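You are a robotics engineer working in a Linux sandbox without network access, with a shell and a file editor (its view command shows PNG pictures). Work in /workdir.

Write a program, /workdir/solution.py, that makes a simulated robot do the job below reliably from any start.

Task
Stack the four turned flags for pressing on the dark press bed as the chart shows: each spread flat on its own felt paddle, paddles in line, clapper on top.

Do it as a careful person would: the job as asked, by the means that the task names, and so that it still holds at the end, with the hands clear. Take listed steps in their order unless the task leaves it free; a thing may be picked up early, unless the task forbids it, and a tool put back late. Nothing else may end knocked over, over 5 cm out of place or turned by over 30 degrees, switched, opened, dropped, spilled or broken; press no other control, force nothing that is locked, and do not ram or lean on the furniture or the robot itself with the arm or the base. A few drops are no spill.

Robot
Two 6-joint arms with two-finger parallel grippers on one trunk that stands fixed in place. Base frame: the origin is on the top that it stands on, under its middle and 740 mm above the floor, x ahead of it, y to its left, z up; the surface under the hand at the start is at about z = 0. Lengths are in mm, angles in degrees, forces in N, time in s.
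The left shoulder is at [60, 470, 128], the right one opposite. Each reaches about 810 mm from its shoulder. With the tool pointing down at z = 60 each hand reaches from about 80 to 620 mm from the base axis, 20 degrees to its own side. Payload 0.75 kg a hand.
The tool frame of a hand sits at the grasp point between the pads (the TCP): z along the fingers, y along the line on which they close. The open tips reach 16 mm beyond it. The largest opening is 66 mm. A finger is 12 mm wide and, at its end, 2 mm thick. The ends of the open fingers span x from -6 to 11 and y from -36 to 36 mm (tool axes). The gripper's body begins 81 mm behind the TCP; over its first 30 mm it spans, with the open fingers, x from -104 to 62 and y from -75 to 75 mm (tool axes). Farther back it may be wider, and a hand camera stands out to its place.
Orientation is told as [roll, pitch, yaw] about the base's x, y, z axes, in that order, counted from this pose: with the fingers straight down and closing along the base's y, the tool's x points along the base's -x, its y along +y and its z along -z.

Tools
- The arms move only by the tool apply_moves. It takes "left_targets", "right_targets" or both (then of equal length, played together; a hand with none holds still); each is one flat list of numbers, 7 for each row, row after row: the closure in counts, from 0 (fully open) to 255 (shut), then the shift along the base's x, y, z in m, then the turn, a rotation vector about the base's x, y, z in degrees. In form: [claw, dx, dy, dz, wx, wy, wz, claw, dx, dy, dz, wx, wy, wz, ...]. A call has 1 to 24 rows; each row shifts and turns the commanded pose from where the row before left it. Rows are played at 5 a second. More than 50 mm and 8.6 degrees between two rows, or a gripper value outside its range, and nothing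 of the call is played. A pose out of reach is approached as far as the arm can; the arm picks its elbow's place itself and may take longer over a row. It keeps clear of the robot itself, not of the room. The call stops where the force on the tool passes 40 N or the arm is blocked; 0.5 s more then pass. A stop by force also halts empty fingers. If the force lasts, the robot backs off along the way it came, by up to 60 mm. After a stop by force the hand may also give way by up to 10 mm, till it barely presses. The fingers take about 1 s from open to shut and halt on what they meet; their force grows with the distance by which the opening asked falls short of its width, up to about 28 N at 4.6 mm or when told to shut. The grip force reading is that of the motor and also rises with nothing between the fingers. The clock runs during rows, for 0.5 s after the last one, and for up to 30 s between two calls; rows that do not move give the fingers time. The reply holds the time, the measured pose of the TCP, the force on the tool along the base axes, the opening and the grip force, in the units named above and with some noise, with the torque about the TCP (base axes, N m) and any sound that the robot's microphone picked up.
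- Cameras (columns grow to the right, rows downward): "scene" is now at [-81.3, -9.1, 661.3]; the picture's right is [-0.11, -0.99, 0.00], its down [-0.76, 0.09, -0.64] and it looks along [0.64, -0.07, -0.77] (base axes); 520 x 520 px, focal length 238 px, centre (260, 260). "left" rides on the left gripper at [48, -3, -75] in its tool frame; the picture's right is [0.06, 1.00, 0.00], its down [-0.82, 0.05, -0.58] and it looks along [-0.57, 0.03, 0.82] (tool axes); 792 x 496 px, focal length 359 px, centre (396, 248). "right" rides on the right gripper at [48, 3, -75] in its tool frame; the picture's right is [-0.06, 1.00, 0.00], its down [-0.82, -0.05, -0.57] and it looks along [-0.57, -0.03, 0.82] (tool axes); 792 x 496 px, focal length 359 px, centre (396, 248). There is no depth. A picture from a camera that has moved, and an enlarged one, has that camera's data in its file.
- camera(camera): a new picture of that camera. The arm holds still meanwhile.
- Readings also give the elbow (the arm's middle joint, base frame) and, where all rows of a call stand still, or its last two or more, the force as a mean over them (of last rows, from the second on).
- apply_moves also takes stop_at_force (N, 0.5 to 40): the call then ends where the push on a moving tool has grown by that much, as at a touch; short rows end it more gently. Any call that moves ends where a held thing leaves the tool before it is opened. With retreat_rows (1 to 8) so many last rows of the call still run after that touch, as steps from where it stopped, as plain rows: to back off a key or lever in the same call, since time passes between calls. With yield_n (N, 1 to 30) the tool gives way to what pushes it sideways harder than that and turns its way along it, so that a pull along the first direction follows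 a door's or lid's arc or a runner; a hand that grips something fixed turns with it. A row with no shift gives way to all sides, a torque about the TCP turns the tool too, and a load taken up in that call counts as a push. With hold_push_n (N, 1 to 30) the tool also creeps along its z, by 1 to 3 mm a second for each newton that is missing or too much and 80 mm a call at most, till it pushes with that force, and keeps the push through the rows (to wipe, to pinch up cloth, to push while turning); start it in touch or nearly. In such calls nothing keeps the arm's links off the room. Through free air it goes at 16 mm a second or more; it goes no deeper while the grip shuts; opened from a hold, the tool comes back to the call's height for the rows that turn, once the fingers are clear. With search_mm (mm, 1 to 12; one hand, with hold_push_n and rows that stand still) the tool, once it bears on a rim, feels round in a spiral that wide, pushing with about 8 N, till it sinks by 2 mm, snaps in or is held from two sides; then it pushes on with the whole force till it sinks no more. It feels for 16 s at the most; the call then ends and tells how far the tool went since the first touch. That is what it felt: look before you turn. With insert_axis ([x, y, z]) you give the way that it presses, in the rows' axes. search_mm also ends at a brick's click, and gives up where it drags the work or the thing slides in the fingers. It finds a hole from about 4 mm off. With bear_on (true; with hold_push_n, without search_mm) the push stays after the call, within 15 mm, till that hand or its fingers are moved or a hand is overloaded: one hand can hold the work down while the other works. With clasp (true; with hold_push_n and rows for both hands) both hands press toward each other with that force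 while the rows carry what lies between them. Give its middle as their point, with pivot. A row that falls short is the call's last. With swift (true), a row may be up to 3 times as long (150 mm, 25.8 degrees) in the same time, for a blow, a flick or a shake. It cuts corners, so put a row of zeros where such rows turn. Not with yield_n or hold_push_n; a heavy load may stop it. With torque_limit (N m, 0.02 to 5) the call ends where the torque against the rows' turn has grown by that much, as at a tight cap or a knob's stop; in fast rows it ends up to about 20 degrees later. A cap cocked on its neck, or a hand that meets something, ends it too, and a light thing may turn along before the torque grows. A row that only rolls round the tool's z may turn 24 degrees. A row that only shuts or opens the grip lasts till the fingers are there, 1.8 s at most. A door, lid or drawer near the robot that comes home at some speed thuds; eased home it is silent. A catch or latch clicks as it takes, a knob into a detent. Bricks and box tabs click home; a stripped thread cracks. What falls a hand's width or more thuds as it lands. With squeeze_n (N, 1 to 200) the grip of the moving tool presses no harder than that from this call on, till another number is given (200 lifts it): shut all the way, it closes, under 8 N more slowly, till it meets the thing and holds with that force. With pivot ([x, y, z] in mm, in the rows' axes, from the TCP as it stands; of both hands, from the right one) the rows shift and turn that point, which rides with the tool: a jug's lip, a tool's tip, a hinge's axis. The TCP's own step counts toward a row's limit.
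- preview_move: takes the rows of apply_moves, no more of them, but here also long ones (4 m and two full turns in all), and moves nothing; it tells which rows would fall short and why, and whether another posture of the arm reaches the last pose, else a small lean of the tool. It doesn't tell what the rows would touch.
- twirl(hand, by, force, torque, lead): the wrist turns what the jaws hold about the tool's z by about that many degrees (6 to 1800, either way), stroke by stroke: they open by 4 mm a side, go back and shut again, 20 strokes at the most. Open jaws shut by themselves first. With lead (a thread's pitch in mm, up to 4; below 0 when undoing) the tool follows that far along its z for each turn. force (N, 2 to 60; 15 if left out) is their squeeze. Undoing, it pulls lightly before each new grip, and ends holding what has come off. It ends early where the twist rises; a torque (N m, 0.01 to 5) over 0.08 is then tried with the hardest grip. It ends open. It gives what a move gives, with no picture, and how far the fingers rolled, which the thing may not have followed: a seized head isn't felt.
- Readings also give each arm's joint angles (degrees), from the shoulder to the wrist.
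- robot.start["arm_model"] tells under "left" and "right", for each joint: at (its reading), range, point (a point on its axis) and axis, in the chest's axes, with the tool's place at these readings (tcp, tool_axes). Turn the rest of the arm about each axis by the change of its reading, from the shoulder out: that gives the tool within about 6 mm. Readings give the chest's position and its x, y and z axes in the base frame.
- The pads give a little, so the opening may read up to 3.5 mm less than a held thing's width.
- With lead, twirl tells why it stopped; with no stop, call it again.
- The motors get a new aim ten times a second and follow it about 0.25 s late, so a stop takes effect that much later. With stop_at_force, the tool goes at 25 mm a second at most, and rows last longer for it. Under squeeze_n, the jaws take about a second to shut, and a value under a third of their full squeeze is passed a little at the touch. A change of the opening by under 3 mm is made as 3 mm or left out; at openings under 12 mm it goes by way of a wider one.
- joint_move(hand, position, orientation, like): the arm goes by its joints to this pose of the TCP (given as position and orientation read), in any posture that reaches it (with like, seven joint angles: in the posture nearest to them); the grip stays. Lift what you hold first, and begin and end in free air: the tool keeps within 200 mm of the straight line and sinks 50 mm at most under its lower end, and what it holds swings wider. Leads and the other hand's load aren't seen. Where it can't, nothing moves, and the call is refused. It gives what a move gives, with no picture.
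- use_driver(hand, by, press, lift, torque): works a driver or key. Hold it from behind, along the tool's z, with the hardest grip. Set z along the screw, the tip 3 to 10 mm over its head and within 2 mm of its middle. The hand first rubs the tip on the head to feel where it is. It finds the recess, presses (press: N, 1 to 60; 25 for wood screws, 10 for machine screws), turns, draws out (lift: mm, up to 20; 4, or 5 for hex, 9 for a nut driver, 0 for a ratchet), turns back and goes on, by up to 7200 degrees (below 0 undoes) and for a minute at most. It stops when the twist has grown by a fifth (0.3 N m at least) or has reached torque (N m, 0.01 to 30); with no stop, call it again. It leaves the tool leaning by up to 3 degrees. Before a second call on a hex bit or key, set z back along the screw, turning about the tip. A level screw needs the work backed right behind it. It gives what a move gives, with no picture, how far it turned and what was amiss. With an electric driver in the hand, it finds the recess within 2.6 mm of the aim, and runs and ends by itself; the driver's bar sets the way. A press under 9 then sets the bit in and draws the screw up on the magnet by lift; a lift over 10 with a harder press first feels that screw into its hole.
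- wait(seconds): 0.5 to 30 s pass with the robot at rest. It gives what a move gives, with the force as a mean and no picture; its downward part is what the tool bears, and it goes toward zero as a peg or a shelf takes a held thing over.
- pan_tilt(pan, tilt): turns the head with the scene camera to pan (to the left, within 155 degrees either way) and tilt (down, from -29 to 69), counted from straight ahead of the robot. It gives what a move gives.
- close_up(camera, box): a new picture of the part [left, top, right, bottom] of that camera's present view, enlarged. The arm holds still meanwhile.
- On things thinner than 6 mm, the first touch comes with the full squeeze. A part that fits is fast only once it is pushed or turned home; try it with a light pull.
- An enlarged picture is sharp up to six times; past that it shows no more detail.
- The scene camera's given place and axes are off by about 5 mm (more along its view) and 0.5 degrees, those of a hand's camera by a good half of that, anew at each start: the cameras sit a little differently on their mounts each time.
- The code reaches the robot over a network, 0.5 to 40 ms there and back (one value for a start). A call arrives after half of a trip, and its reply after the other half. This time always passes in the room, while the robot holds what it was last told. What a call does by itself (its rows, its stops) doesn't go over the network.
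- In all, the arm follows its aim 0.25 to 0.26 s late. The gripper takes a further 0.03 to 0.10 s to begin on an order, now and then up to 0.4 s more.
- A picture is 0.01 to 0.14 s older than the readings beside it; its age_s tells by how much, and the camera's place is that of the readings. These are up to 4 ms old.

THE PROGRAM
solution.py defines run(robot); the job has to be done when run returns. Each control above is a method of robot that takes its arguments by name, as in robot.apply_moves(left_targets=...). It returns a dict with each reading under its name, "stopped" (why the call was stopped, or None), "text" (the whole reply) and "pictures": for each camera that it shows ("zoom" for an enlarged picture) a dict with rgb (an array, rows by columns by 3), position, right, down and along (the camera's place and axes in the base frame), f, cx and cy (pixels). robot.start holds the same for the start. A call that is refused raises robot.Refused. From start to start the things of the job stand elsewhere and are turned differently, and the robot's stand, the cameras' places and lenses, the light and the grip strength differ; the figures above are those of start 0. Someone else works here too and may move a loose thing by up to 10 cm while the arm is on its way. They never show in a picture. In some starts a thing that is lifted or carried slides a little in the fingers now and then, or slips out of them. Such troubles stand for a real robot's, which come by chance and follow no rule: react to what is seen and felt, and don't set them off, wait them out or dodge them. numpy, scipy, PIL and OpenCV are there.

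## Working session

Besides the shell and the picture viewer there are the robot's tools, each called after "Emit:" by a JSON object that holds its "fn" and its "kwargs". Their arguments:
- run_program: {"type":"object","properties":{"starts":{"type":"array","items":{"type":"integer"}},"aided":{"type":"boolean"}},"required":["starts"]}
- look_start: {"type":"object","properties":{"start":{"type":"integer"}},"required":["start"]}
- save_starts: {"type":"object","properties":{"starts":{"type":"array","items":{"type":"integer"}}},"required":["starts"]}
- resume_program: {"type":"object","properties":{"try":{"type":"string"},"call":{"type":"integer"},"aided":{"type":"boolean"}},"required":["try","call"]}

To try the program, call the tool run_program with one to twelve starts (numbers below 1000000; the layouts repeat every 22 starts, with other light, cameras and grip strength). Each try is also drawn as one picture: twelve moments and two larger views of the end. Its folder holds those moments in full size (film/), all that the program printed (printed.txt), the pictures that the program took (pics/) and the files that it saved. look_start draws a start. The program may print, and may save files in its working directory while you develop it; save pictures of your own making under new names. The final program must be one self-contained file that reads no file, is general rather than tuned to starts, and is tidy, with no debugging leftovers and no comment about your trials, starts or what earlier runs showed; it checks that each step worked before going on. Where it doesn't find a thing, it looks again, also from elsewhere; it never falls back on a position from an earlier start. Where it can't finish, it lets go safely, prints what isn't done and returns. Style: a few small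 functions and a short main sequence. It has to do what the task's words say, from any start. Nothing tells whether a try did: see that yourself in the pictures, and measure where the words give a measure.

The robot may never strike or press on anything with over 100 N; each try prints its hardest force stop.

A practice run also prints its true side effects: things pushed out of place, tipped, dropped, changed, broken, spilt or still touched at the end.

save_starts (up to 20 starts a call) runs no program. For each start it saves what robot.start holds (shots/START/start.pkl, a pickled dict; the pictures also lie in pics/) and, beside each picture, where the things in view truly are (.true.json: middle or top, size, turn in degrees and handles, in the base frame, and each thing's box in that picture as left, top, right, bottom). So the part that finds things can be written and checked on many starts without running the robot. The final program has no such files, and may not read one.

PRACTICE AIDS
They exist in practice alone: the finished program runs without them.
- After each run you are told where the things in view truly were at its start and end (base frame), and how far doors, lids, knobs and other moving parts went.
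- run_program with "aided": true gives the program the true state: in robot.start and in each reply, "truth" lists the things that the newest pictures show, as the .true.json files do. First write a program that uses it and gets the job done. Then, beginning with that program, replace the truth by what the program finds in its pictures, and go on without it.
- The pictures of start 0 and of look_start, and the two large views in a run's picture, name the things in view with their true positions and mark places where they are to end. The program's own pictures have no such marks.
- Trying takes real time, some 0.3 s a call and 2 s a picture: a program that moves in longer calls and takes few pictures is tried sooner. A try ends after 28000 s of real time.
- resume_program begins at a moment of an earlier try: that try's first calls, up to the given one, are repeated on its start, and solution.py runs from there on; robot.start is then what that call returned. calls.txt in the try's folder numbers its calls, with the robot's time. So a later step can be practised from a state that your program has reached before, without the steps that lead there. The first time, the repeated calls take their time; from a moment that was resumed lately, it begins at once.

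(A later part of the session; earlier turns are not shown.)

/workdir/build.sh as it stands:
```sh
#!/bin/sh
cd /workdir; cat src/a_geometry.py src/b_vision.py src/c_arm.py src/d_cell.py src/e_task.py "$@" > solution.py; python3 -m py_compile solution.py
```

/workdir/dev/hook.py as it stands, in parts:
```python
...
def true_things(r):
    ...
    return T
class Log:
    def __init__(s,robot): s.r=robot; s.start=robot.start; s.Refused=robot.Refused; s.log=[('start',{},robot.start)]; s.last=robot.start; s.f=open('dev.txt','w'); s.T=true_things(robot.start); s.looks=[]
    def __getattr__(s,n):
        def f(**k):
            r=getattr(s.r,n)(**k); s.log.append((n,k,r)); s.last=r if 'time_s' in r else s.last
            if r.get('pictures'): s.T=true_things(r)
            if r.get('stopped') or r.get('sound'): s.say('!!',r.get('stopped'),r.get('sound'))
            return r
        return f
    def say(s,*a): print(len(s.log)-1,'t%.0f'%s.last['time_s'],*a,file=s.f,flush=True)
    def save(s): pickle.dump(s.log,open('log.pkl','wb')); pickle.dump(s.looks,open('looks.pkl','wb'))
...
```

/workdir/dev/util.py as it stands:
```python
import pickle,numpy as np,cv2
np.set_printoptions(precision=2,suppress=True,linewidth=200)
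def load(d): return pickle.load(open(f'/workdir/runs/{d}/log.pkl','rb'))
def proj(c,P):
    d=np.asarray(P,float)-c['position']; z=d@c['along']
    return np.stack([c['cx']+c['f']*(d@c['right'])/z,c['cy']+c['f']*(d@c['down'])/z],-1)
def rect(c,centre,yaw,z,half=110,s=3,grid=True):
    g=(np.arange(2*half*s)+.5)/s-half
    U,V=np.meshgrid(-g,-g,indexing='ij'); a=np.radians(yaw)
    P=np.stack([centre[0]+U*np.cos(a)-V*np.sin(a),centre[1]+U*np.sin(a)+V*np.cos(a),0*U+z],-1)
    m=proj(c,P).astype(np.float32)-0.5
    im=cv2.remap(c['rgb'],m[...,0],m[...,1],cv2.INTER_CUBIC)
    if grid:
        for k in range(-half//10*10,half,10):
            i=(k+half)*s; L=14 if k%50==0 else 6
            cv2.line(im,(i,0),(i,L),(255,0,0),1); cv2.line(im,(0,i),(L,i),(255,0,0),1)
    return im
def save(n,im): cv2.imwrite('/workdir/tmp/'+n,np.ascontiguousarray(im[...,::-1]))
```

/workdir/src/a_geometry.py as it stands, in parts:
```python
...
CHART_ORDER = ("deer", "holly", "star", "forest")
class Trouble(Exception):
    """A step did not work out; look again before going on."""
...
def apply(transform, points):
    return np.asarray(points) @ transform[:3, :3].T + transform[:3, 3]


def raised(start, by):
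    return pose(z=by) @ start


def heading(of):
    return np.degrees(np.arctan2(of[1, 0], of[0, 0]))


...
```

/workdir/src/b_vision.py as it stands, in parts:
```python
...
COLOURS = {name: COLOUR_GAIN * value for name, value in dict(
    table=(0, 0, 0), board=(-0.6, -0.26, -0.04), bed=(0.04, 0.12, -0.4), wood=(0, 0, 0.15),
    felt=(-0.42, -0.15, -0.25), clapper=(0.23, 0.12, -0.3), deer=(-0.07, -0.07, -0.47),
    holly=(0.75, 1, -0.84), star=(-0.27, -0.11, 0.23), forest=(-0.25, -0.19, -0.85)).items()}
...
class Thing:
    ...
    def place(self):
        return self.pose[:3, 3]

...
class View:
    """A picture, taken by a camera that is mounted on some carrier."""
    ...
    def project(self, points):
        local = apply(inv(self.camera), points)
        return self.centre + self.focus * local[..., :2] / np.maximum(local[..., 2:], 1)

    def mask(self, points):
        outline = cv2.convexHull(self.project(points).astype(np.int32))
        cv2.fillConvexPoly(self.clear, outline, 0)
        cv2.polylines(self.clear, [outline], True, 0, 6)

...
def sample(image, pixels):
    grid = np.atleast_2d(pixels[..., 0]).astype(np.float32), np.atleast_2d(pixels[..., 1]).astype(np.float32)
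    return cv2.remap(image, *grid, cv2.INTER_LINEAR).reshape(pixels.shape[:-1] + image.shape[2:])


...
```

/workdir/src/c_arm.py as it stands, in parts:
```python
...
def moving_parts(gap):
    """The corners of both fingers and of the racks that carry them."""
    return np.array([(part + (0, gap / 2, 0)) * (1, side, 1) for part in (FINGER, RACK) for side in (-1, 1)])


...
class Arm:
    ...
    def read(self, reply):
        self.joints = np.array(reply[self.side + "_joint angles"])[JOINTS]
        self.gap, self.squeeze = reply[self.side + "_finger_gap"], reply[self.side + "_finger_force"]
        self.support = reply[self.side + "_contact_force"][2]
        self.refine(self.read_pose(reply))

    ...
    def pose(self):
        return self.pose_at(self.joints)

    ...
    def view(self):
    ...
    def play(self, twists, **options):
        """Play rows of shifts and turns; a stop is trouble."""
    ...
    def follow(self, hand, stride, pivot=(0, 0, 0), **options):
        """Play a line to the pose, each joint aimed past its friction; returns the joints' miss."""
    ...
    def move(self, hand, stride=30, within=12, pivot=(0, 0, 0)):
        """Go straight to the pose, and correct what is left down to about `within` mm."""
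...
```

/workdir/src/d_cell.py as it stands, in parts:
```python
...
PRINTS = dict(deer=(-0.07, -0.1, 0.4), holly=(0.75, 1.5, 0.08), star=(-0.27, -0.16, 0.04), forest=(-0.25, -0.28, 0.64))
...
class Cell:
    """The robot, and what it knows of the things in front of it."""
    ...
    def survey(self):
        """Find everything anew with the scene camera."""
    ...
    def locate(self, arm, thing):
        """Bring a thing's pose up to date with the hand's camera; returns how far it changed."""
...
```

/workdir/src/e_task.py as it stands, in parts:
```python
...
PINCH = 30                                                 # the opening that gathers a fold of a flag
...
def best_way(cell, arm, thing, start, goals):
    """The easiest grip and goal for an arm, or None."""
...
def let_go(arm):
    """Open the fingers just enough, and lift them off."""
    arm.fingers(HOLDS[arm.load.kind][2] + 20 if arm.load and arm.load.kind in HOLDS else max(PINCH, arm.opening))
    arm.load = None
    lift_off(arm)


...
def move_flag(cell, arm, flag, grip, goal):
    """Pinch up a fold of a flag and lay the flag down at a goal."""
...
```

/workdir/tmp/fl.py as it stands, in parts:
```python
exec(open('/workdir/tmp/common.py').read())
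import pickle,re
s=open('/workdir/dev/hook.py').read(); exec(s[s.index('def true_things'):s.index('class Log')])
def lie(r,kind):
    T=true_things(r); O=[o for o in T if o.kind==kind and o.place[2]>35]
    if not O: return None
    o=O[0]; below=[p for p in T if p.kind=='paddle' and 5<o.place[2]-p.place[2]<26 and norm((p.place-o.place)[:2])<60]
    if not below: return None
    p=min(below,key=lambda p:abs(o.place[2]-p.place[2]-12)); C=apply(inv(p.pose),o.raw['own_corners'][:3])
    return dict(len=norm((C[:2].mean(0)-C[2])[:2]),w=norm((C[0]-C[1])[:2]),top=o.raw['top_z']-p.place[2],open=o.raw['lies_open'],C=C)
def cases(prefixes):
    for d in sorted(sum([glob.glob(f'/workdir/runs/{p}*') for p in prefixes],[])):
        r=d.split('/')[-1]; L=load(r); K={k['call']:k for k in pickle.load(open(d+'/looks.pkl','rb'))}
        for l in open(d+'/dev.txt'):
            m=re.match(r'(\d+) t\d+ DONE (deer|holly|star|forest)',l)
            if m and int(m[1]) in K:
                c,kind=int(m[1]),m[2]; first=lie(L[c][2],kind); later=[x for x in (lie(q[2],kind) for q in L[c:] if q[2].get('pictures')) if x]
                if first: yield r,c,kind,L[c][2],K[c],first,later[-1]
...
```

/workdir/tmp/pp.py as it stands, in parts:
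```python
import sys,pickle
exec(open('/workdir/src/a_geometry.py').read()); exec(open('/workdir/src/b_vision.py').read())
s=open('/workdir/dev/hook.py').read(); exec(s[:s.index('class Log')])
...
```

```bash
cd /workdir && cat > dev/e16.py <<'E'
VARS=[(30,10),(30,18),(22,3),(22,10),(18,6),(26,6)]
def spread_out(arm,goal):
    h=LOG.v[1]; arm.move(goal@pose(6,z=max(20,h+8))@arm.grip,8,within=2.5)
    if h<8: arm.move(goal@pose(1.5,z=h+5)@arm.grip,4,within=1.5)
    arm.follow(raised(goal,h)@arm.grip,4); LOG.fz=arm.gap; arm.opening=30; arm.play([np.zeros(6)],squeeze_n=200)
def state(name,goal):
    O=[t for t in LOG.T if t.kind==name]
    if not O: return None
    C=np.array(O[0].raw['own_corners'][:3]); return norm((C[:2].mean(0)-C[2])[:2]),norm((C[0]-C[1])[:2]),O[0].raw['top_z']-goal[2,3],O[0].raw['lies_open']
def _run(robot):
    global PINCH
    cell=Cell(robot); cell.survey(); arm=cell.right; n=int(robot.start['right_position'][0]*10)
    flags=[f for f in cell.loose if f.kind in PRINTS and best_way(cell,arm,f,f.pose,[f.pose])]; home={f:f.pose for f in flags}
    for rnd in range(6):
        n+=1
        for f in list(flags):
            LOG.v=VARS[(n+CHART_ORDER.index(f.kind)*5)%6]; PINCH=LOG.v[0]; goal=home[f]; name='%d_%d'%LOG.v
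            try:
                for k in range(3):
                    way=best_way(cell,arm,f,f.pose,[goal]); LOG.fz=None
                    if not way: raise Trouble('no way')
                    move_flag(cell,arm,f,way[0],lambda:goal)
                    if LOG.fz is not None: break
                s=state(f.kind,goal); LOG.say('OUT',name,'t',f.kind,rnd,'%.0f %.0f %.0f %.2f'%s,'gap %.1f'%LOG.fz)
                if s[0]<70: flags.remove(f)
            except Trouble as e:
                LOG.say('OUT',name,'t',f.kind,rnd,'XX',str(e)[:50]); arm.load=None; let_go(arm)
                try: cell.locate(arm,f)
                except Trouble: flags.remove(f)
E
./build.sh dev/hook.py dev/e16.py
```

```text
(no output)
```

Emit:
{"fn": "run_program", "kwargs": {"starts": [8,9,10,12], "aided": true}}

```text
start 8: the program ran to its end; ended at 633 s after 526 calls; force stops 0; side effects: none; picture: runs/040_start8/film.png
truly, at the start (base frame, mm): felt paddle middle [283.0, -28.0, 19.0], turned -91.0 degrees; felt paddle middle [285.0, 102.0, 19.0], turned -91.0 degrees; felt paddle middle [285.0, 256.0, 19.0], turned 100.0 degrees; felt paddle middle [217.0, 442.0, 19.0], turned 166.0 degrees; turned deer flag middle [394.0, -505.0, 1.0], its own corners [[420.0, -543.0, 1.0], [420.0, -467.0, 1.0], [320.0, -505.0, 1.0], [320.0, -505.0, 1.0]], 100% lying open; turned holly flag middle [267.0, -396.0, 1.0], its own corners [[291.0, -435.0, 1.0], [294.0, -360.0, 1.0], [193.0, -393.0, 0.0], [193.0, -393.0, 0.0]], 100% lying open; turned star flag middle [395.0, -394.0, 1.0], its own corners [[422.0, -432.0, 1.0], [420.0, -356.0, 1.0], [322.0, -394.0, 0.0], [322.0, -394.0, 0.0]], 100% lying open; turned forest flag middle [259.0, -521.0, 1.0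], its own corners [[272.0, -565.0, 1.0], [295.0, -493.0, 1.0], [189.0, -500.0, 0.0], [189.0, -500.0, 0.0]], 100% lying open; wooden clapper middle [449.0, 34.0, 40.0], turned -1.0 degrees; dark press bed middle [325.0, -221.0, 24.0], turned -11.0 degrees; blue project board middle [345.0, 66.0, 6.0], turned -91.0 degrees; pressing chart middle [625.0, 50.0, 133.0], turned -90.0 degrees
truly, at the end (base frame, mm): felt paddle middle [283.0, -28.0, 19.0], turned -91.0 degrees; felt paddle middle [285.0, 102.0, 19.0], turned -91.0 degrees; felt paddle middle [285.0, 256.0, 19.0], turned 100.0 degrees; felt paddle middle [217.0, 442.0, 19.0], turned 166.0 degrees; turned deer flag middle [389.0, -512.0, 4.0], its own corners [[406.0, -549.0, 7.0], [410.0, -477.0, 1.0], [324.0, -510.0, 0.0], [324.0, -510.0, 0.0]], 92% lying open; turned holly flag middle [269.0, -399.0, 4.0], its own corners [[290.0, -435.0, 8.0], [302.0, -376.0, 8.0], [203.0, -392.0, 1.0], [203.0, -392.0, 1.0]], 97% lying open; turned star flag middle [394.0, -402.0, 6.0], its own corners [[411.0, -428.0, 5.0], [423.0, -374.0, 3.0], [330.0, -410.0, 0.0], [330.0, -410.0, 0.0]], 84% lying open; turned forest flag middle [261.0, -523.0, 7.0], its own corners [[284.0, -542.0, 19.0], [288.0, -514.0, 17.0], [195.0, -513.0, 0.0], [195.0, -513.0, 0.0]], 89% lying open; wooden clapper middle [449.0, 34.0, 40.0], turned -1.0 degrees; dark press bed middle [325.0, -221.0, 24.0], turned -11.0 degrees; green t-shirt middle [206.0, -820.0, 2.0], its own corners (two of the hem, then the upper outer ends) [[-25.0, -653.0, 2.0], [-25.0, -986.0, 2.0], [321.0, -1072.0, 3.0], [321.0, -568.0, 3.0]], the middle of its top edge [409.0, -820.0, 2.0], 100% lying open

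start 9: the program ran to its end; ended at 657 s after 550 calls; force stops 0; side effects: none; picture: runs/040_start9/film.png
truly, at the start (base frame, mm): felt paddle middle [288.0, -34.0, 19.0], turned -90.0 degrees; felt paddle middle [287.0, 96.0, 19.0], turned -90.0 degrees; felt paddle middle [286.0, 226.0, 19.0], turned -90.0 degrees; felt paddle middle [277.0, 405.0, 19.0], turned -150.0 degrees; turned deer flag middle [394.0, -505.0, 1.0], its own corners [[420.0, -543.0, 1.0], [420.0, -467.0, 1.0], [320.0, -505.0, 1.0], [320.0, -505.0, 1.0]], 100% lying open; turned holly flag middle [267.0, -396.0, 1.0], its own corners [[291.0, -435.0, 1.0], [294.0, -360.0, 1.0], [193.0, -393.0, 0.0], [193.0, -393.0, 0.0]], 100% lying open; turned star flag middle [395.0, -394.0, 1.0], its own corners [[422.0, -432.0, 1.0], [420.0, -356.0, 1.0], [322.0, -394.0, 0.0], [322.0, -394.0, 0.0]], 100% lying open; turned forest flag middle [259.0, -521.0, 1.0], its own corners [[272.0, -565.0, 1.0], [295.0, -493.0, 1.0], [189.0, -500.0, 0.0], [189.0, -500.0, 0.0]], 100% lying open; wooden clapper middle [452.0, 32.0, 40.0], turned 0.0 degrees; dark press bed middle [321.0, -222.0, 24.0], turned 11.0 degrees
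truly, at the end (base frame, mm): felt paddle middle [288.0, -34.0, 19.0], turned -90.0 degrees; felt paddle middle [287.0, 96.0, 19.0], turned -90.0 degrees; felt paddle middle [286.0, 226.0, 19.0], turned -90.0 degrees; felt paddle middle [277.0, 405.0, 19.0], turned -150.0 degrees; turned deer flag middle [391.0, -505.0, 4.0], its own corners [[415.0, -533.0, 12.0], [415.0, -469.0, 1.0], [328.0, -520.0, 1.0], [328.0, -520.0, 1.0]], 96% lying open; turned holly flag middle [268.0, -397.0, 3.0], its own corners [[290.0, -434.0, 1.0], [289.0, -362.0, 4.0], [203.0, -395.0, 1.0], [203.0, -395.0, 1.0]], 97% lying open; turned star flag middle [395.0, -401.0, 5.0], its own corners [[424.0, -412.0, 12.0], [418.0, -381.0, 16.0], [329.0, -416.0, 1.0], [329.0, -416.0, 1.0]], 95% lying open; turned forest flag middle [258.0, -526.0, 4.0], its own corners [[277.0, -554.0, 9.0], [292.0, -520.0, 1.0], [199.0, -504.0, 1.0], [199.0, -504.0, 1.0]], 89% lying open; wooden clapper middle [452.0, 32.0, 40.0], turned 0.0 degrees; dark press bed middle [321.0, -222.0, 24.0], turned 11.0 degrees; green t-shirt middle [206.0, -820.0, 2.0], its own corners (two of the hem, then the upper outer ends) [[-25.0, -653.0, 2.0], [-25.0, -986.0, 2.0], [321.0, -1072.0, 3.0], [321.0, -568.0, 3.0]], the middle of its top edge [409.0, -820.0, 2.0], 100% lying open

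start 10: the program ran to its end; ended at 658 s after 517 calls; force stops 0; side effects: none; picture: runs/040_start10/film.png
truly, at the start (base frame, mm): felt paddle middle [284.0, -30.0, 19.0], turned -90.0 degrees; felt paddle middle [285.0, 100.0, 19.0], turned -90.0 degrees; felt paddle middle [286.0, 230.0, 19.0], turned -90.0 degrees; felt paddle middle [308.0, 439.0, 19.0], turned 73.0 degrees; turned deer flag middle [394.0, -505.0, 1.0], its own corners [[420.0, -543.0, 1.0], [420.0, -467.0, 1.0], [320.0, -505.0, 1.0], [320.0, -505.0, 1.0]], 100% lying open; turned holly flag middle [267.0, -396.0, 1.0], its own corners [[291.0, -435.0, 1.0], [294.0, -360.0, 1.0], [193.0, -393.0, 0.0], [193.0, -393.0, 0.0]], 100% lying open; turned star flag middle [395.0, -394.0, 1.0], its own corners [[422.0, -432.0, 1.0], [420.0, -356.0, 1.0], [322.0, -394.0, 0.0], [322.0, -394.0, 0.0]], 100% lying open; turned forest flag middle [259.0, -521.0, 1.0], its own corners [[272.0, -565.0, 1.0], [295.0, -493.0, 1.0], [189.0, -500.0, 0.0], [189.0, -500.0, 0.0]], 100% lying open; wooden clapper middle [442.0, 153.0, 40.0], turned 171.0 degrees; dark press bed middle [357.0, -235.0, 24.0], turned -106.0 degrees; blue project board middle [345.0, 64.0, 6.0], turned -90.0 degrees; pressing chart middle [624.0, 53.0, 133.0], turned -91.0 degrees
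truly, at the end (base frame, mm): felt paddle middle [284.0, -30.0, 19.0], turned -90.0 degrees; felt paddle middle [285.0, 100.0, 19.0], turned -90.0 degrees; felt paddle middle [286.0, 230.0, 19.0], turned -90.0 degrees; felt paddle middle [308.0, 439.0, 19.0], turned 73.0 degrees; turned deer flag middle [395.0, -508.0, 7.0], its own corners [[414.0, -536.0, 9.0], [408.0, -511.0, 16.0], [333.0, -502.0, 1.0], [333.0, -502.0, 1.0]], 76% lying open; turned holly flag middle [273.0, -404.0, 7.0], its own corners [[299.0, -432.0, 12.0], [301.0, -381.0, 18.0], [209.0, -410.0, 0.0], [209.0, -410.0, 0.0]], 87% lying open; turned star flag middle [397.0, -397.0, 5.0], its own corners [[418.0, -425.0, 2.0], [424.0, -366.0, 0.0], [335.0, -401.0, 1.0], [335.0, -401.0, 1.0]], 85% lying open; turned forest flag middle [263.0, -526.0, 4.0], its own corners [[272.0, -561.0, 1.0], [299.0, -505.0, 1.0], [200.0, -512.0, 1.0], [200.0, -512.0, 1.0]], 89% lying open; wooden clapper middle [442.0, 153.0, 40.0], turned 171.0 degrees; dark press bed middle [357.0, -235.0, 24.0], turned -106.0 degrees; green t-shirt middle [206.0, -820.0, 2.0], its own corners (two of the hem, then the upper outer ends) [[-25.0, -653.0, 2.0], [-25.0, -986.0, 2.0], [321.0, -1072.0, 3.0], [321.0, -568.0, 3.0]], the middle of its top edge [409.0, -820.0, 2.0], 100% lying open

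start 12: the program ran to its end; ended at 639 s after 532 calls; force stops 0; side effects: none; picture: runs/040_start12/film.png
truly, at the start (base frame, mm): felt paddle middle [278.0, -59.0, 19.0], turned -89.0 degrees; felt paddle middle [275.0, 71.0, 19.0], turned -89.0 degrees; felt paddle middle [273.0, 201.0, 19.0], turned -89.0 degrees; felt paddle middle [245.0, 357.0, 19.0], turned -55.0 degrees; turned deer flag middle [394.0, -505.0, 1.0], its own corners [[420.0, -543.0, 1.0], [420.0, -467.0, 1.0], [320.0, -505.0, 1.0], [320.0, -505.0, 1.0]], 100% lying open; turned holly flag middle [267.0, -396.0, 1.0], its own corners [[291.0, -435.0, 1.0], [294.0, -360.0, 1.0], [194.0, -393.0, 0.0], [194.0, -393.0, 0.0]], 100% lying open; turned star flag middle [395.0, -394.0, 1.0], its own corners [[422.0, -432.0, 1.0], [421.0, -356.0, 1.0], [322.0, -394.0, 0.0], [322.0, -394.0, 0.0]], 100% lying open; turned forest flag middle [259.0, -521.0, 1.0], its own corners [[272.0, -564.0, 1.0], [296.0, -493.0, 1.0], [189.0, -499.0, 0.0], [189.0, -499.0, 0.0]], 100% lying open; wooden clapper middle [433.0, 92.0, 40.0], turned 85.0 degrees; dark press bed middle [312.0, -238.0, 24.0], turned -89.0 degrees; blue project board middle [336.0, 38.0, 6.0], turned -89.0 degrees
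truly, at the end (base frame, mm): felt paddle middle [278.0, -59.0, 19.0], turned -89.0 degrees; felt paddle middle [275.0, 71.0, 19.0], turned -89.0 degrees; felt paddle middle [273.0, 201.0, 19.0], turned -89.0 degrees; felt paddle middle [245.0, 357.0, 19.0], turned -55.0 degrees; turned deer flag middle [395.0, -512.0, 5.0], its own corners [[413.0, -536.0, 20.0], [425.0, -495.0, 18.0], [325.0, -503.0, 1.0], [325.0, -503.0, 1.0]], 100% lying open; turned holly flag middle [264.0, -399.0, 6.0], its own corners [[285.0, -429.0, 13.0], [294.0, -384.0, 11.0], [198.0, -398.0, 0.0], [198.0, -398.0, 0.0]], 91% lying open; turned star flag middle [402.0, -396.0, 6.0], its own corners [[421.0, -402.0, 17.0], [426.0, -365.0, 10.0], [336.0, -396.0, 1.0], [336.0, -396.0, 1.0]], 91% lying open; turned forest flag middle [261.0, -526.0, 6.0], its own corners [[280.0, -556.0, 18.0], [291.0, -510.0, 14.0], [200.0, -509.0, 0.0], [200.0, -509.0, 0.0]], 85% lying open; wooden clapper middle [433.0, 92.0, 40.0], turned 85.0 degrees; dark press bed middle [312.0, -238.0, 24.0], turned -89.0 degrees; green t-shirt middle [207.0, -820.0, 2.0], its own corners (two of the hem, then the upper outer ends) [[-25.0, -653.0, 2.0], [-25.0, -986.0, 2.0], [321.0, -1072.0, 3.0], [321.0, -567.0, 3.0]], the middle of its top edge [409.0, -820.0, 2.0], 100% lying open
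```

```bash
cd /workdir; python3 - <<'E'
import glob,collections
D=collections.defaultdict(list)
for f in sorted(glob.glob('/workdir/runs/040*/dev.txt')):
    for l in open(f):
        w=l.split()
        if 'Traceback' in l: print(f,l)
        if len(w)>3 and w[2]=='OUT':
            if w[7]=='XX': D[w[3]].append((int(w[6]),'XX:'+'_'.join(w[8:12])))
            else: D[w[3]].append((int(w[6]),'%sx%s'%(w[7],w[8])))
for k in sorted(D): print(k,' '.join('r%d:%s'%x for x in sorted(D[k])))
E
```

```text
18_6 r0:94x72 r0:XX:the_fingers_didn't_get r0:XX:the_fingers_didn't_get r1:92x69 r1:92x69 r1:95x72 r2:90x55 r2:93x68 r2:95x55 r3:91x73 r3:95x59 r3:95x72 r4:88x72 r4:92x70 r5:84x72 r5:94x32
22_10 r0:94x71 r0:95x71 r0:XX:the_fingers_didn't_get r1:94x60 r1:94x69 r1:95x56 r2:89x73 r2:92x65 r2:96x72 r3:89x73 r3:91x73 r4:84x72 r4:94x38 r5:92x37 r5:94x60 r5:95x43
22_3 r0:94x73 r0:95x67 r0:95x71 r1:94x74 r1:96x72 r1:XX:the_forest_is_not r2:90x72 r2:94x71 r3:85x72 r3:97x42 r4:93x40 r4:94x43 r4:94x59 r5:87x55 r5:92x46 r5:XX:the_deer_is_not
26_6 r0:94x73 r0:94x73 r1:93x71 r1:95x60 r1:98x57 r2:84x51 r2:90x63 r2:93x66 r3:89x65 r3:90x64 r3:93x44 r4:89x50 r4:91x74 r4:94x73 r5:87x72 r5:88x62
30_10 r0:93x73 r0:95x73 r1:87x70 r1:93x64 r2:93x54 r2:94x36 r2:95x65 r3:86x41 r3:87x63 r3:92x52 r4:90x40 r4:90x55 r4:94x33 r5:86x59 r5:89x47 r5:89x64
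30_18 r0:92x59 r0:95x75 r0:96x73 r1:92x72 r1:93x74 r2:87x71 r2:94x50 r3:91x46 r3:94x64 r3:95x40 r4:81x26 r4:89x60 r4:90x51 r5:88x37 r5:91x51 r5:92x28
```

```bash
cd /workdir && cat > tmp/fl3.py <<'E'
exec(open('/workdir/tmp/fl.py').read().split("if __name__")[0])
import os
def grab():
    out=[]
    def add(r,c,kind,rep,k,a):
        P=list(rep['pictures'].values())[0]; v=View(P,k['carrier'],k['mount'])
        for f in moving_parts(k['gap']): v.mask(apply(k['carrier'],f))
        f=[t for t in k['things'] if t[0]==kind][0]; pad=min([t for t in k['things'] if t[0]=='paddle'],key=lambda t:norm(t[1][:3,3]-f[1][:3,3]+(0,0,11)))
        out.append(dict(r=r,c=c,kind=kind,P={x:P[x] for x in ('rgb','f','cx','cy')},carrier=k['carrier'],mount=k['mount'],gap=k['gap'],flag=f[1],pad=pad[1],a=a))
    for r,c,kind,rep,k,a,b in cases(['034','035','037','038']): add(r,c,kind,rep,k,a)
    for d in sorted(glob.glob('/workdir/runs/039*')):
        r=d.split('/')[-1]; L=load(r); K={k['call']:k for k in pickle.load(open(d+'/looks.pkl','rb'))}
        for l in open(d+'/dev.txt'):
            w=l.split()
            if w[2]=='OUT' and w[4]=='felt' and w[7]!='XX' and int(w[0]) in K:
                a=lie(L[int(w[0])][2],w[5])
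                if a: add(r,int(w[0]),w[5],L[int(w[0])][2],K[int(w[0])],a)
    return out
pickle.dump(grab(),open('/workdir/tmp/laid.pkl','wb'))
E
python3 tmp/fl3.py; cat > tmp/fl4.py <<'E'
exec(open('/workdir/tmp/common.py').read())
import pickle
def top_view(view,where,length,width):
    x,y=np.meshgrid(np.arange(-length,length+1),np.arange(-width,width+1))
    px=view.project(apply(where,np.dstack([x,y,0*x])))
    return np.dstack([x,y]),sample(view.colours,px),sample(view.clear,px)>0.99,px
def size(view,flag,paddle):
    pts,col,shown,px=top_view(view,raised(paddle.pose,11.5),63,40)
    bare=shown&(abs(pts[...,1])>pts[...,0]*0.38+32)
    step=(COLOURS[flag.kind]-COLOURS['felt'])
    d=col-np.median(col[bare],0); step=step*(1,1,WB); d=d*(1,1,WB)
    m=np.uint8(shown&(d@step>TH*step@step)); m=cv2.morphologyEx(m,cv2.MORPH_OPEN,np.ones((2,2)))
    lab=cv2.connectedComponents(cv2.dilate(m,np.ones((5,5))))[1]*m; m=lab==np.bincount(lab[lab>0],minlength=1).argmax()
    return np.ptp(pts[m]@(inv(paddle.pose)@flag.pose)[:2,:2],axis=0),m,px,shown
TH,WB=float(sys.argv[1]),float(sys.argv[2]); out=[]
for d in pickle.load(open('/workdir/tmp/laid.pkl','rb')):
    v=View(d['P'],d['carrier'],d['mount'])
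    for f in moving_parts(d['gap']): v.mask(apply(d['carrier'],f))
    s,m,px,shown=size(v,Thing(d['kind'],d['flag']),Thing('paddle',d['pad'])); im=sample(d['P']['rgb'],px)*(0.5+0.5*shown[...,None]); im=cv2.resize(im.astype(np.uint8),None,fx=2,fy=2)
    cv2.drawContours(im,cv2.findContours(cv2.resize(np.uint8(m),None,fx=2,fy=2),cv2.RETR_EXTERNAL,cv2.CHAIN_APPROX_SIMPLE)[0],-1,(0,255,0),1)
    cv2.putText(im,'%.0fx%.0f see %.0fx%.0f'%(d['a']['len'],d['a']['w'],*s),(2,14),0,.5,(255,255,0),1,cv2.LINE_AA)
    out.append((s-(d['a']['len'],d['a']['w']),d['kind'],im))
for k in CHART_ORDER:
    E=np.array([o[0] for o in out if o[1]==k]); print(k,len(E),'len',np.percentile(E[:,0],(0,10,50,90,100)),'w',np.percentile(E[:,1],(0,10,50,90,100)))
out.sort(key=lambda o:-abs(o[0][0]+2)); ims=[o[2] for o in out[:15]]
save('a.png',np.vstack([np.hstack(ims[i:i+5]) for i in range(0,15,5)]))
E
for p in "0.5 0.5" "0.4 0.5" "0.5 1"; do python3 tmp/fl4.py $p; echo; done
```

```text
deer 39 len [-43.6 -41.8  -4.9  10.4  21.9] w [-12.5  -9.1  -7.2   8.   17.1]
holly 29 len [-5.  -4.6 -2.9  1.8  3.9] w [-2.9 -2.1 -1.   8.2 13.9]
star 25 len [-93.1  -3.1  -1.7  12.3  23.3] w [-69.7  -2.1  -0.4   2.2   3.8]
forest 26 len [-51.7  -5.1  -3.6  -2.3  -0.4] w [-27.7 -12.   -7.4  -4.2   0.5]

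deer 39 len [-4.6 -4.2 -2.7 10.4 22.8] w [-11.4  -8.   -5.2   8.2  17.1]
holly 29 len [-5.  -3.8 -2.6  1.9  3.9] w [-2.1 -2.  -0.7  9.  14.7]
star 25 len [-92.2  -2.5  -0.3  12.4  23.7] w [-69.7  -1.6   0.    2.2   3.8]
forest 26 len [-4.8 -3.9 -3.2 -0.5  1.8] w [-11.   -9.1  -5.4   0.2   4.1]

deer 39 len [-43.2  -5.2  -2.9  10.2  21.9] w [-12.5  -9.3  -7.    8.   17.1]
holly 29 len [-5.  -4.6 -2.9  1.8  3.9] w [-2.9 -2.1 -1.   8.2 13.9]
star 25 len [-91.1  -2.7  -0.6  12.3  23. ] w [-67.7  -1.6  -0.7   2.1   3.8]
forest 26 len [-6.9 -5.9 -3.9 -2.2 -0.7] w [-23.4 -12.5  -8.6  -4.7  -2.2]
```

View /workdir/tmp/a.png

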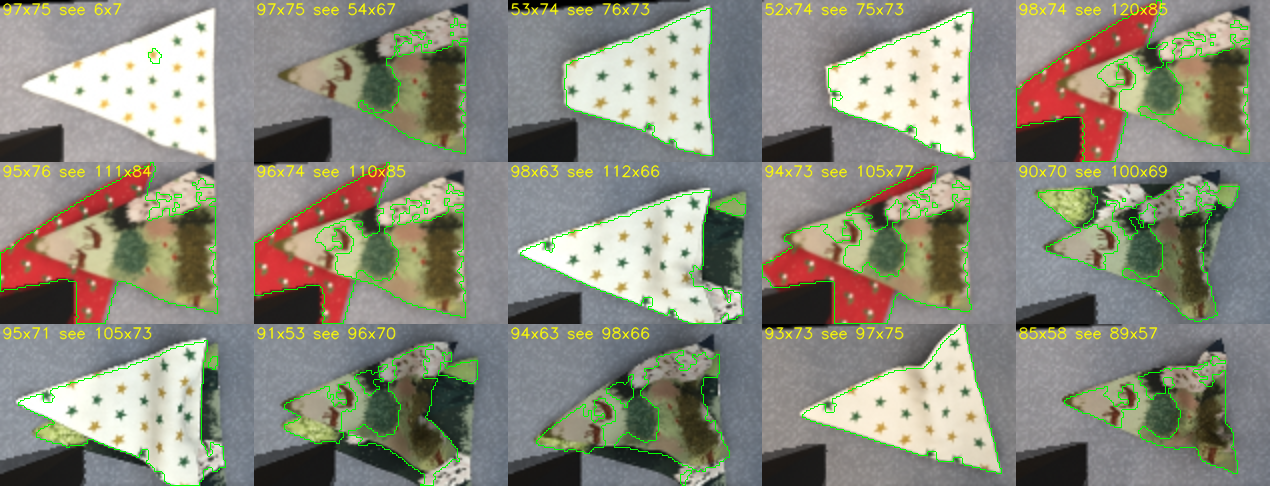

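```bash
cd /workdir && python3 - <<'E'
s=open('tmp/fl4.py').read()
s=s.replace("step=step*(1,1,WB); d=d*(1,1,WB)","d=d*(1,1,WB)").replace("(d@step>TH*step@step)","(norm(d,axis=2)>TH)").replace("    v=View(d['P']","    if d['r'][:3]=='039' and d['r'][4:]!='start9' and d['c']>130: continue\n    v=View(d['P']")
open('tmp/fl4.py','w').write(s)
E
for p in "0.1 0.5" "0.13 0.7" "0.15 1" "0.11 0.7"; do python3 tmp/fl4.py $p; echo; done
```

```text
deer 28 len [-3.1 -2.6  1.  15.3 31. ] w [-2.3 -1.3  1.6  9.6 15.5]
holly 23 len [-1.8 -1.5  0.9 11.7 12.3] w [-1.5 -0.2  1.3  8.7 13.2]
star 20 len [-6.8 -2.5 -0.2 14.9 48.2] w [-3.7 -2.  -0.2  2.1  4.2]
forest 18 len [-2.4 -1.7  0.7 14.5 20.7] w [-2.8 -1.   0.1  2.2  5.7]

deer 28 len [-3.9 -3.3 -1.3 15.3 23.1] w [-3.  -1.5 -0.   9.3 14.5]
holly 23 len [-2.  -1.7 -0.2  4.6 11.2] w [-1.5 -0.3  1.   7.4 12.9]
star 20 len [-5.5 -3.  -1.5  7.6 23.3] w [-3.6 -2.  -0.7  1.1  1.9]
forest 18 len [-3.2 -2.2 -0.3  1.   1.8] w [-2.8 -1.9 -0.5  1.4  2.3]

deer 28 len [-3.9 -3.6 -1.6 15.3 23.1] w [-2.1 -1.3  0.2 11.  15.5]
holly 23 len [-2.1 -1.7 -0.6  3.4  8.4] w [-1.5 -0.3  1.   9.2 13.2]
star 20 len [-2.8 -2.5 -1.3  5.9 23.3] w [-2.1 -1.7 -0.4  1.1  3.6]
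forest 18 len [-3.2 -2.2 -0.3  1.   1.8] w [-2.1 -1.2 -0.5  2.   2.2]

deer 28 len [-3.2 -2.6 -0.3 15.3 23.4] w [-2.1 -1.1  1.5 11.  15.5]
holly 23 len [-1.8 -1.5  0.3 10.6 12.3] w [-1.5 -0.2  1.8  9.4 13.2]
star 20 len [-2.5 -2.2  0.3 15.  48.2] w [-2.1 -1.6  0.4  1.6  3.6]
forest 18 len [-2.4 -1.8  0.2  5.4 19.1] w [-2.8 -1.  -0.1  2.2  3. ]
```

View /workdir/tmp/a.png

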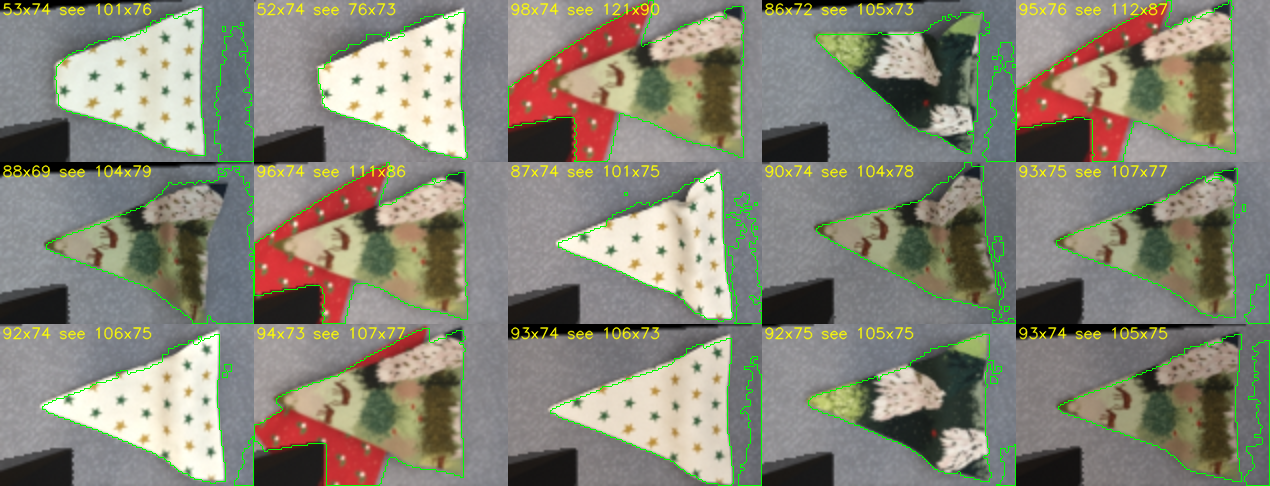

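```bash
cd /workdir && cat > tmp/ch.py <<'E'
# changes of the true poses of paddles/flags over a run
import sys,pickle
exec(open('/workdir/src/a_geometry.py').read()); exec(open('/workdir/src/b_vision.py').read())
s=open('/workdir/dev/hook.py').read(); exec(s[:s.index('class Log')])
for run in sys.argv[1:]:
    L=pickle.load(open(f'/workdir/runs/{run}/log.pkl','rb')); seen=[]; print('==',run)
    for i,(n,k,r) in enumerate(L):
        if not r.get('pictures'): continue
        new=[]
        for t in true_things(r):
            if t.kind in('board',): continue
            if not any(o.kind==t.kind and norm(o.place-t.place)<5 for o in seen):
                seen.append(t)
                if i>8 and t.place[2]<100+0*i and (n!='camera' or 1): new.append('%s(%.0f %.0f %.0f|%.0f t%s)'%(t.kind[:3],*t.place,heading(t.pose),t.raw.get('tilt',t.raw.get('lies_open'))))
        if len(new)>1 or new and i>140: print(i,*new)
E
python3 tmp/ch.py 024_start3 035_start19 038_start6 | cut -c1-220 | head -70
```

```text
== 024_start3
147 pad(276 0 12|0 t0)
158 pad(275 -4 71|0 t1)
160 pad(328 -245 86|14 t1)
163 pad(327 -247 77|14 t0)
199 sta(343 -244 75|18 t1.0)
212 pad(297 -241 49|23 t0) pad(475 -269 28|-33 t18) hol(350 -247 57|-32 t1.0) sta(524 -284 11|-29 t0.87)
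226 pad(297 -241 65|23 t0) hol(350 -247 74|-32 t1.0)
228 pad(325 -245 68|14 t0) hol(378 -258 77|-41 t1.0)
231 hol(378 -259 69|-41 t1.0)
241 pad(321 -246 49|14 t0) hol(374 -259 59|-40 t1.0)
251 pad(320 -246 67|14 t0)
257 pad(481 -265 27|-35 t18) sta(529 -285 13|-30 t0.96)
280 pad(325 -243 50|14 t1)
335 pad(326 -242 72|14 t4) pad(485 -263 26|-37 t18) dee(340 -240 49|13 t1.0) hol(378 -256 85|-41 t1.0)
337 hol(371 -257 76|-40 t1.0)
339 hol(372 -258 70|-40 t1.0)
== 035_start19
149 hol(241 -345 -0|-3 t1.0)
172 hol(345 -198 61|36 t1.0)
182 pad(298 268 55|0 t0)
184 pad(283 -1 49|0 t4)
212 pad(279 -2 72|0 t1)
214 pad(333 -206 87|34 t1)
230 pad(285 -190 49|62 t0) pad(332 -201 62|31 t1) hol(317 -186 60|38 t1.0)
253 sta(350 -190 77|30 t1.0)
267 pad(255 458 12|-69 t0)
278 pad(256 457 56|-69 t1)
282 pad(287 2 38|1 t17)
287 pad(286 2 25|1 t5)
314 pad(287 1 86|0 t1)
319 pad(331 -203 91|31 t1)
354 for(343 -196 88|32 t0.97)
364 cla(445 71 51|90 t0)
366 cla(238 0 55|0 t2)
371 cla(238 -1 28|0 t0)
381 cla(237 -1 12|0 t0)
391 cla(235 -2 97|1 t2)
407 cla(330 -207 89|31 t1)
== 038_start6
141 pad(276 -3 43|0 t4)
143 pad(277 -3 26|0 t0)
153 pad(277 -3 12|1 t0)
163 pad(277 -6 81|1 t1)
165 pad(340 -247 97|-21 t1)
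208 sta(352 -251 76|-19 t1.0)
218 pad(308 -253 49|-34 t0) pad(519 -259 10|45 t7) pad(285 401 38|80 t0) hol(319 -259 61|-44 t1.0) sta(536 -245 21|40 t1.0)
220 pad(275 2 38|1 t1)
243 pad(276 -2 95|0 t1)
263 pad(342 -248 62|-22 t0)
305 pad(344 -247 90|-22 t1)
351 pad(347 -244 62|-21 t0)
360 hol(309 -255 74|-44 t1.0)
364 pad(349 -243 90|-21 t1) hol(310 -253 62|-43 t1.0)
379 pad(345 -258 43|-14 t6) pad(317 -266 58|-25 t6) pad(351 -248 69|-16 t6) dee(361 -259 54|-17 t1.0) hol(308 -257 31|-47 t0.72) bed(327 -253 15|161 t2)
397 pad(343 -259 37|-16 t0) pad(318 -269 50|-25 t1) dee(362 -262 50|-18 t1.0)
413 pad(354 -250 64|-16 t4)
```

```bash
cd /workdir && cat tmp/st2.py; cat tmp/r4.py; cat tmp/ed.py; cat tmp/sum.sh; python3 - <<'E'
import json,glob
for s in (0,3,6):
    f=sorted(glob.glob(f'shots/{s}/pics/*scene*.true.json'))[0]
    for t in json.load(open(f))['things']:
        if 'flag' not in t['name'] and 'paddle' not in t['name']: print(s,{k:v for k,v in t.items() if k in('name','centre','size','yaw')})
E
```

```text
exec(open('/workdir/tmp/st.py').read().split("def scores")[0])
def beside(view,things,rgb=None,M=7):
    bed=things[1]; paddles=[t for t in things if t.kind=='paddle' and t.place[2]>30 and norm((t.place-bed.place)[:2])<60]
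    if not paddles: return None
    for back,front,half,height,_ in SHAPES['paddle'].boxes:
        corners=[*product((back-M,front+M),(-half-M,half+M),(0,height))]
        view.mask(np.vstack([apply(p.pose,corners) for p in paddles]))
    g=np.arange(-86,87,2.); pts=apply(bed.pose,np.dstack([*np.meshgrid(g,g),np.full((len(g),len(g)),24)]))
    shown=view.shows(pts,[t for t in things if t is not bed]); col=sample(view.colours,view.project(pts))
    return shown,col,sample(rgb,view.project(pts))
if __name__=='__main__':
  D={}
  for r in sys.argv[2:]:
    try:
        for call,v,T,rgb in views(r):
            b=beside(v,T,rgb)
            if b is None: continue
            top=max([t for t in T if t.kind=='paddle'],key=lambda t:t.place[2])
            D[r,call]=b
    except IndexError: pass
  pickle.dump(D,open(sys.argv[1],'wb'))
exec(open('/workdir/tmp/st.py').read().split("def scores")[0])
r='038_start17'; L=load(r); K=pickle.load(open(f'/workdir/runs/{r}/looks.pkl','rb')); F=Fake(L); c=Cell(F); c.survey()
k=[k for k in K if k['call']==382][0]; T=things_of(k); c.board,c.bed,c.stack,c.loose=T[0],T[1],T[2:10],[]
F.z=[L[i][2] for i in (385,386,387)]; v=c.overview(); rgb=mosaic([L[i] for i in (385,386,387)])['rgb']
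out=[]
for h in (12,0,88):
    for t in find(v,c.things,'clapper',h): print(h,t.place,t.matched,t.shown); out.append(t)
save('a.png',cv2.resize(draw(v,rgb,out),None,fx=.75,fy=.75,interpolation=cv2.INTER_AREA))
def sub(p,*pairs):
    p='/workdir/src/'+p; s=open(p).read()
    for a,b in pairs:
        assert s.count(a)==1,(p,a,s.count(a))
        s=s.replace(a,b)
    open(p,'w').write(s)
def cut(p,start,end,new):
    p='/workdir/src/'+p; s=open(p).read(); a=s.index(start); b=s.index(end,a) if end else len(s)
    open(p,'w').write(s[:a]+new+s[b:])
#!/bin/bash
# brief account of runs
for d in /workdir/runs/$1*; do echo "== $(basename $d)"; grep -E "RES|xx|!!|Error|seated False|slide |pat_|shift" $d/dev.txt | grep -v "xx add_layer\|xx move_flag\|xx move_rigid" | uniq -f2 | cut -c1-${2:-120} | head -${3:-30}; grep DONE $d/dev.txt | tail -1; grep END $d/dev.txt; done
0 {'name': 'wooden clapper', 'centre': [429.0, -49.0, 40.0], 'size': [94.0, 104.0, 56.0], 'yaw': -172.0}
0 {'name': 'dark press bed', 'centre': [319.0, -324.0, 22.0], 'size': [190.0, 190.0, 24.0], 'yaw': 22.0}
3 {'name': 'wooden clapper', 'centre': [451.0, 117.0, 40.0], 'size': [94.0, 104.0, 56.0], 'yaw': 83.0}
3 {'name': 'dark press bed', 'centre': [315.0, -247.0, 24.0], 'size': [190.0, 190.0, 24.0], 'yaw': 14.0}
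3 {'name': 'blue project board', 'centre': [347.0, 53.0, 6.0], 'size': [760.0, 320.0, 12.0], 'yaw': -91.0}
3 {'name': 'pressing chart', 'centre': [625.0, 50.0, 133.0], 'size': [420.0, 193.0, 265.0], 'yaw': -90.0}
6 {'name': 'wooden clapper', 'centre': [441.0, 12.0, 40.0], 'size': [94.0, 104.0, 56.0], 'yaw': 0.0}
6 {'name': 'dark press bed', 'centre': [321.0, -282.0, 24.0], 'size': [190.0, 190.0, 24.0], 'yaw': 159.0}
6 {'name': 'blue project board', 'centre': [337.0, 42.0, 6.0], 'size': [760.0, 320.0, 12.0], 'yaw': -90.0}
6 {'name': 'pressing chart', 'centre': [624.0, 35.0, 133.0], 'size': [420.0, 193.0, 265.0], 'yaw': -91.0}
```

View /workdir/start0/pics/000_scene.png

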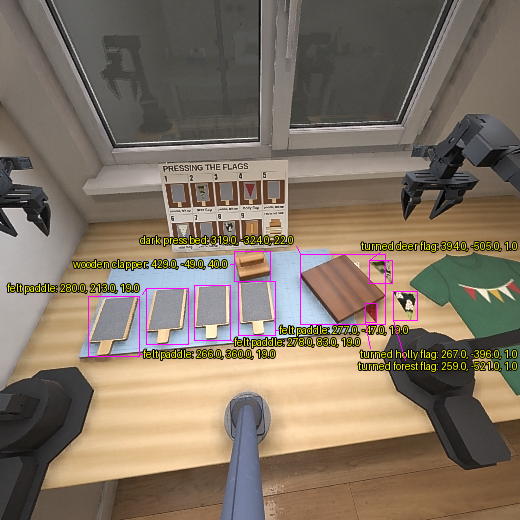

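```bash
cd /workdir && grep -h -B7 "OUT.*is not where" runs/040*/dev.txt | grep -v "step\|xx" | cut -c1-150; grep -l "OUT.*is not where" runs/040*/dev.txt; grep -h -B4 "OUT.*fingers didn" runs/040*/dev.txt | grep press | cut -c1-100;  grep -h "hold gap" runs/03[5-8]*/dev.txt | awk '{g=$5; if(g<20) printf "%s ",g}'
```

```text
447 t569   look r [ 0.9 -1.2 -0.5  0.1 -0.1  0.1] 261/320 forest 54/66 (257 -524 -0|-1 t0.0) err[3 7 -2|2] T 1.0
447 t569 OUT 18_6 t forest 4 92 70 16 1.00 gap 3.0
447 t569 move_flag right deer (396 -498 -0|-2 t0.0) grip (10 0 16|90 t0.0) to (387 -503 -0|0 t0.0)
448 t571     move r (406 -498 91|88 t0.0) n1 [ 2.9 -1.2 -0.4  0.1 -0.2  0.4] F [-8.  0. -3.]
449 t571   look r [2.  0.1 0.7 0.1 0.  0.1] 273/335 deer 35/66 (396 -498 -0|-2 t0.0) err[11 18 -8|13] T 0.76
449 t571 OUT 22_3 t deer 5 XX the deer is not where it was
--
151 t194 move_flag right forest (260 -519 -0|-1 t0.0) grip (10 0 16|90 t0.0) to (255 -514 -0|-17 t0.0)
152 t197     move r (270 -519 91|89 t0.0) n1 [-3.5 -0.8 -3.8  0.3  0.9  0.2] F [ 8. -1. -0.]
153 t197   look r [ 0.1 -3.8  3.7  0.8  0.2  0.3] 370/421 forest 40/66 (260 -518 -0|-1 t0.0) err[4 15 -1|5] T 0.92
154 t198     move r (270 -518 41|89 t0.0) n1 [-0.6  1.8 -0.8 -0.   0.1 -0. ] F [ 1. -1.  4.]
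155 t198   look r [ 1.4 -0.3  1.   0.   0.1 -0. ] 259/311 forest 30/57 (260 -518 -0|-1 t0.0) err[4 15 -1|5] T 0.92
155 t198 OUT 22_3 t forest 1 XX the forest is not where it was
runs/040_start10/dev.txt
runs/040_start12/dev.txt
16 t30     press (401 -498 21|90 t0.0) gap 17.8 F [1.7, 0.5, 8.0]
17 t36     press (401 -498 21|90 t0.1) gap 0.0 F [2.8, 0.7, 8.9]
39 t55     press (276 -393 21|88 t0.3) gap 18.2 F [-0.5, -1.1, 5.9]
40 t61     press (276 -392 21|87 t0.2) gap 0.0 F [-1.6, -0.2, 10.9]
54 t75     press (406 -389 19|91 t0.4) gap 21.5 F [1.7, 0.3, 8.5]
55 t78     press (405 -389 19|91 t0.3) gap 0.0 F [-1.2, -1.1, 9.5]
2.3 8.2 3.1 3.0 3.3 3.0 2.4 7.8 8.0 7.7 8.0 2.6 6.2 7.8 7.4 2.9 3.0 2.7 2.1 2.7 2.7 2.0 2.2 1.9 1.6 1.6 0.0 0.0 1.9 3.1 8.1 6.9 7.6 6.7 2.6 7.8 2.3 7.8 3.1 2.0 6.1 6.5 2.6 1.7 2.6 2.9 2.7 8.5 2.5 2.3 7.4 6.7 6.7 7.2 2.4 6.9 7.4 2.6 2.9 3.4 2.7 6.5 2.5 2.3 2.3 2.5 2.3 2.9 6.7 2.6 2.3 2.9 2.5 6.1 2.6 2.7 5.0 6.9 2.9 
```

```bash
cd /workdir && python3 - <<'E'
import glob,collections,re
D=collections.defaultdict(list)
for f in sorted(glob.glob('runs/040*/dev.txt')):
    g=None
    for l in open(f):
        w=l.split()
        if w[2]=='hold': g=float(w[4])
        if w[2]=='OUT' and w[7]!='XX' and int(w[6])<3: D[w[3][:2]].append('%.1f:%sx%s'%(g,w[7],w[8]))
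for k in sorted(D): print(k,*sorted(D[k]))
E
cat > tmp/gapl.py <<'E'
exec(open('/workdir/tmp/fl.py').read().split("if __name__")[0])
out=[]
for r,c,kind,rep,k,a,b in cases(sys.argv[1:]):
    g=[float(l.split()[4]) for l in open(f'/workdir/runs/{r}/dev.txt') if 'hold gap' in l and int(l.split()[0])<c][-1]
    out.append('%.1f:%.0fx%.0f>%.0fx%.0f'%(g,a['len'],a['w'],b['len'],b['w']))
print(*sorted(out))
E
python3 tmp/gapl.py 035 037
```

```text
18 1.5:95x72 1.9:92x69 2.0:92x69 2.1:95x55 2.3:93x68 2.6:94x72 2.7:90x55
22 1.5:94x71 1.7:94x73 2.0:95x71 2.1:94x60 2.2:94x69 2.3:95x56 2.4:89x73 2.4:90x72 2.5:95x71 2.9:94x71 2.9:95x67 2.9:96x72 3.0:96x72 6.9:92x65 7.7:94x74
26 1.9:93x71 1.9:98x57 2.1:94x73 2.4:84x51 2.4:94x73 2.7:90x63 2.9:93x66 3.0:95x60
30 2.5:95x65 2.6:93x54 2.7:87x70 2.9:87x71 3.2:92x72 4.2:94x36 5.5:92x59 6.1:95x73 6.2:95x75 6.6:93x64 6.6:93x74 7.3:96x73 7.7:93x73 7.7:94x50
1.7:97x60>98x74 2.0:92x67>98x74 2.3:85x72>88x61 2.3:86x72>93x75 2.3:88x72>97x74 2.4:93x73>97x75 2.5:53x74>60x75 2.6:84x74>96x75 2.6:85x58>96x73 2.6:86x74>97x75 2.6:87x69>97x74 2.7:88x69>99x75 2.9:84x72>98x74 2.9:93x73>93x73 3.0:86x74>98x75 3.0:89x75>98x75 3.1:52x74>59x76 3.1:90x74>98x75 3.3:93x74>99x75 6.1:93x74>98x75 6.2:93x74>98x75 6.5:93x74>99x75 6.7:83x73>87x62 6.7:92x74>98x76 6.7:93x74>99x75 6.9:94x74>100x76 7.2:92x75>99x75 7.4:88x72>97x75 7.4:93x75>98x75 7.6:86x71>89x72 7.7:88x66>93x62 7.8:85x73>98x75 7.8:86x73>98x75 7.8:92x75>98x76 7.8:93x75>99x75 8.0:93x74>98x76 8.0:93x74>99x75 8.1:78x72>75x56 8.2:92x75>100x75 8.5:88x71>93x75
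```

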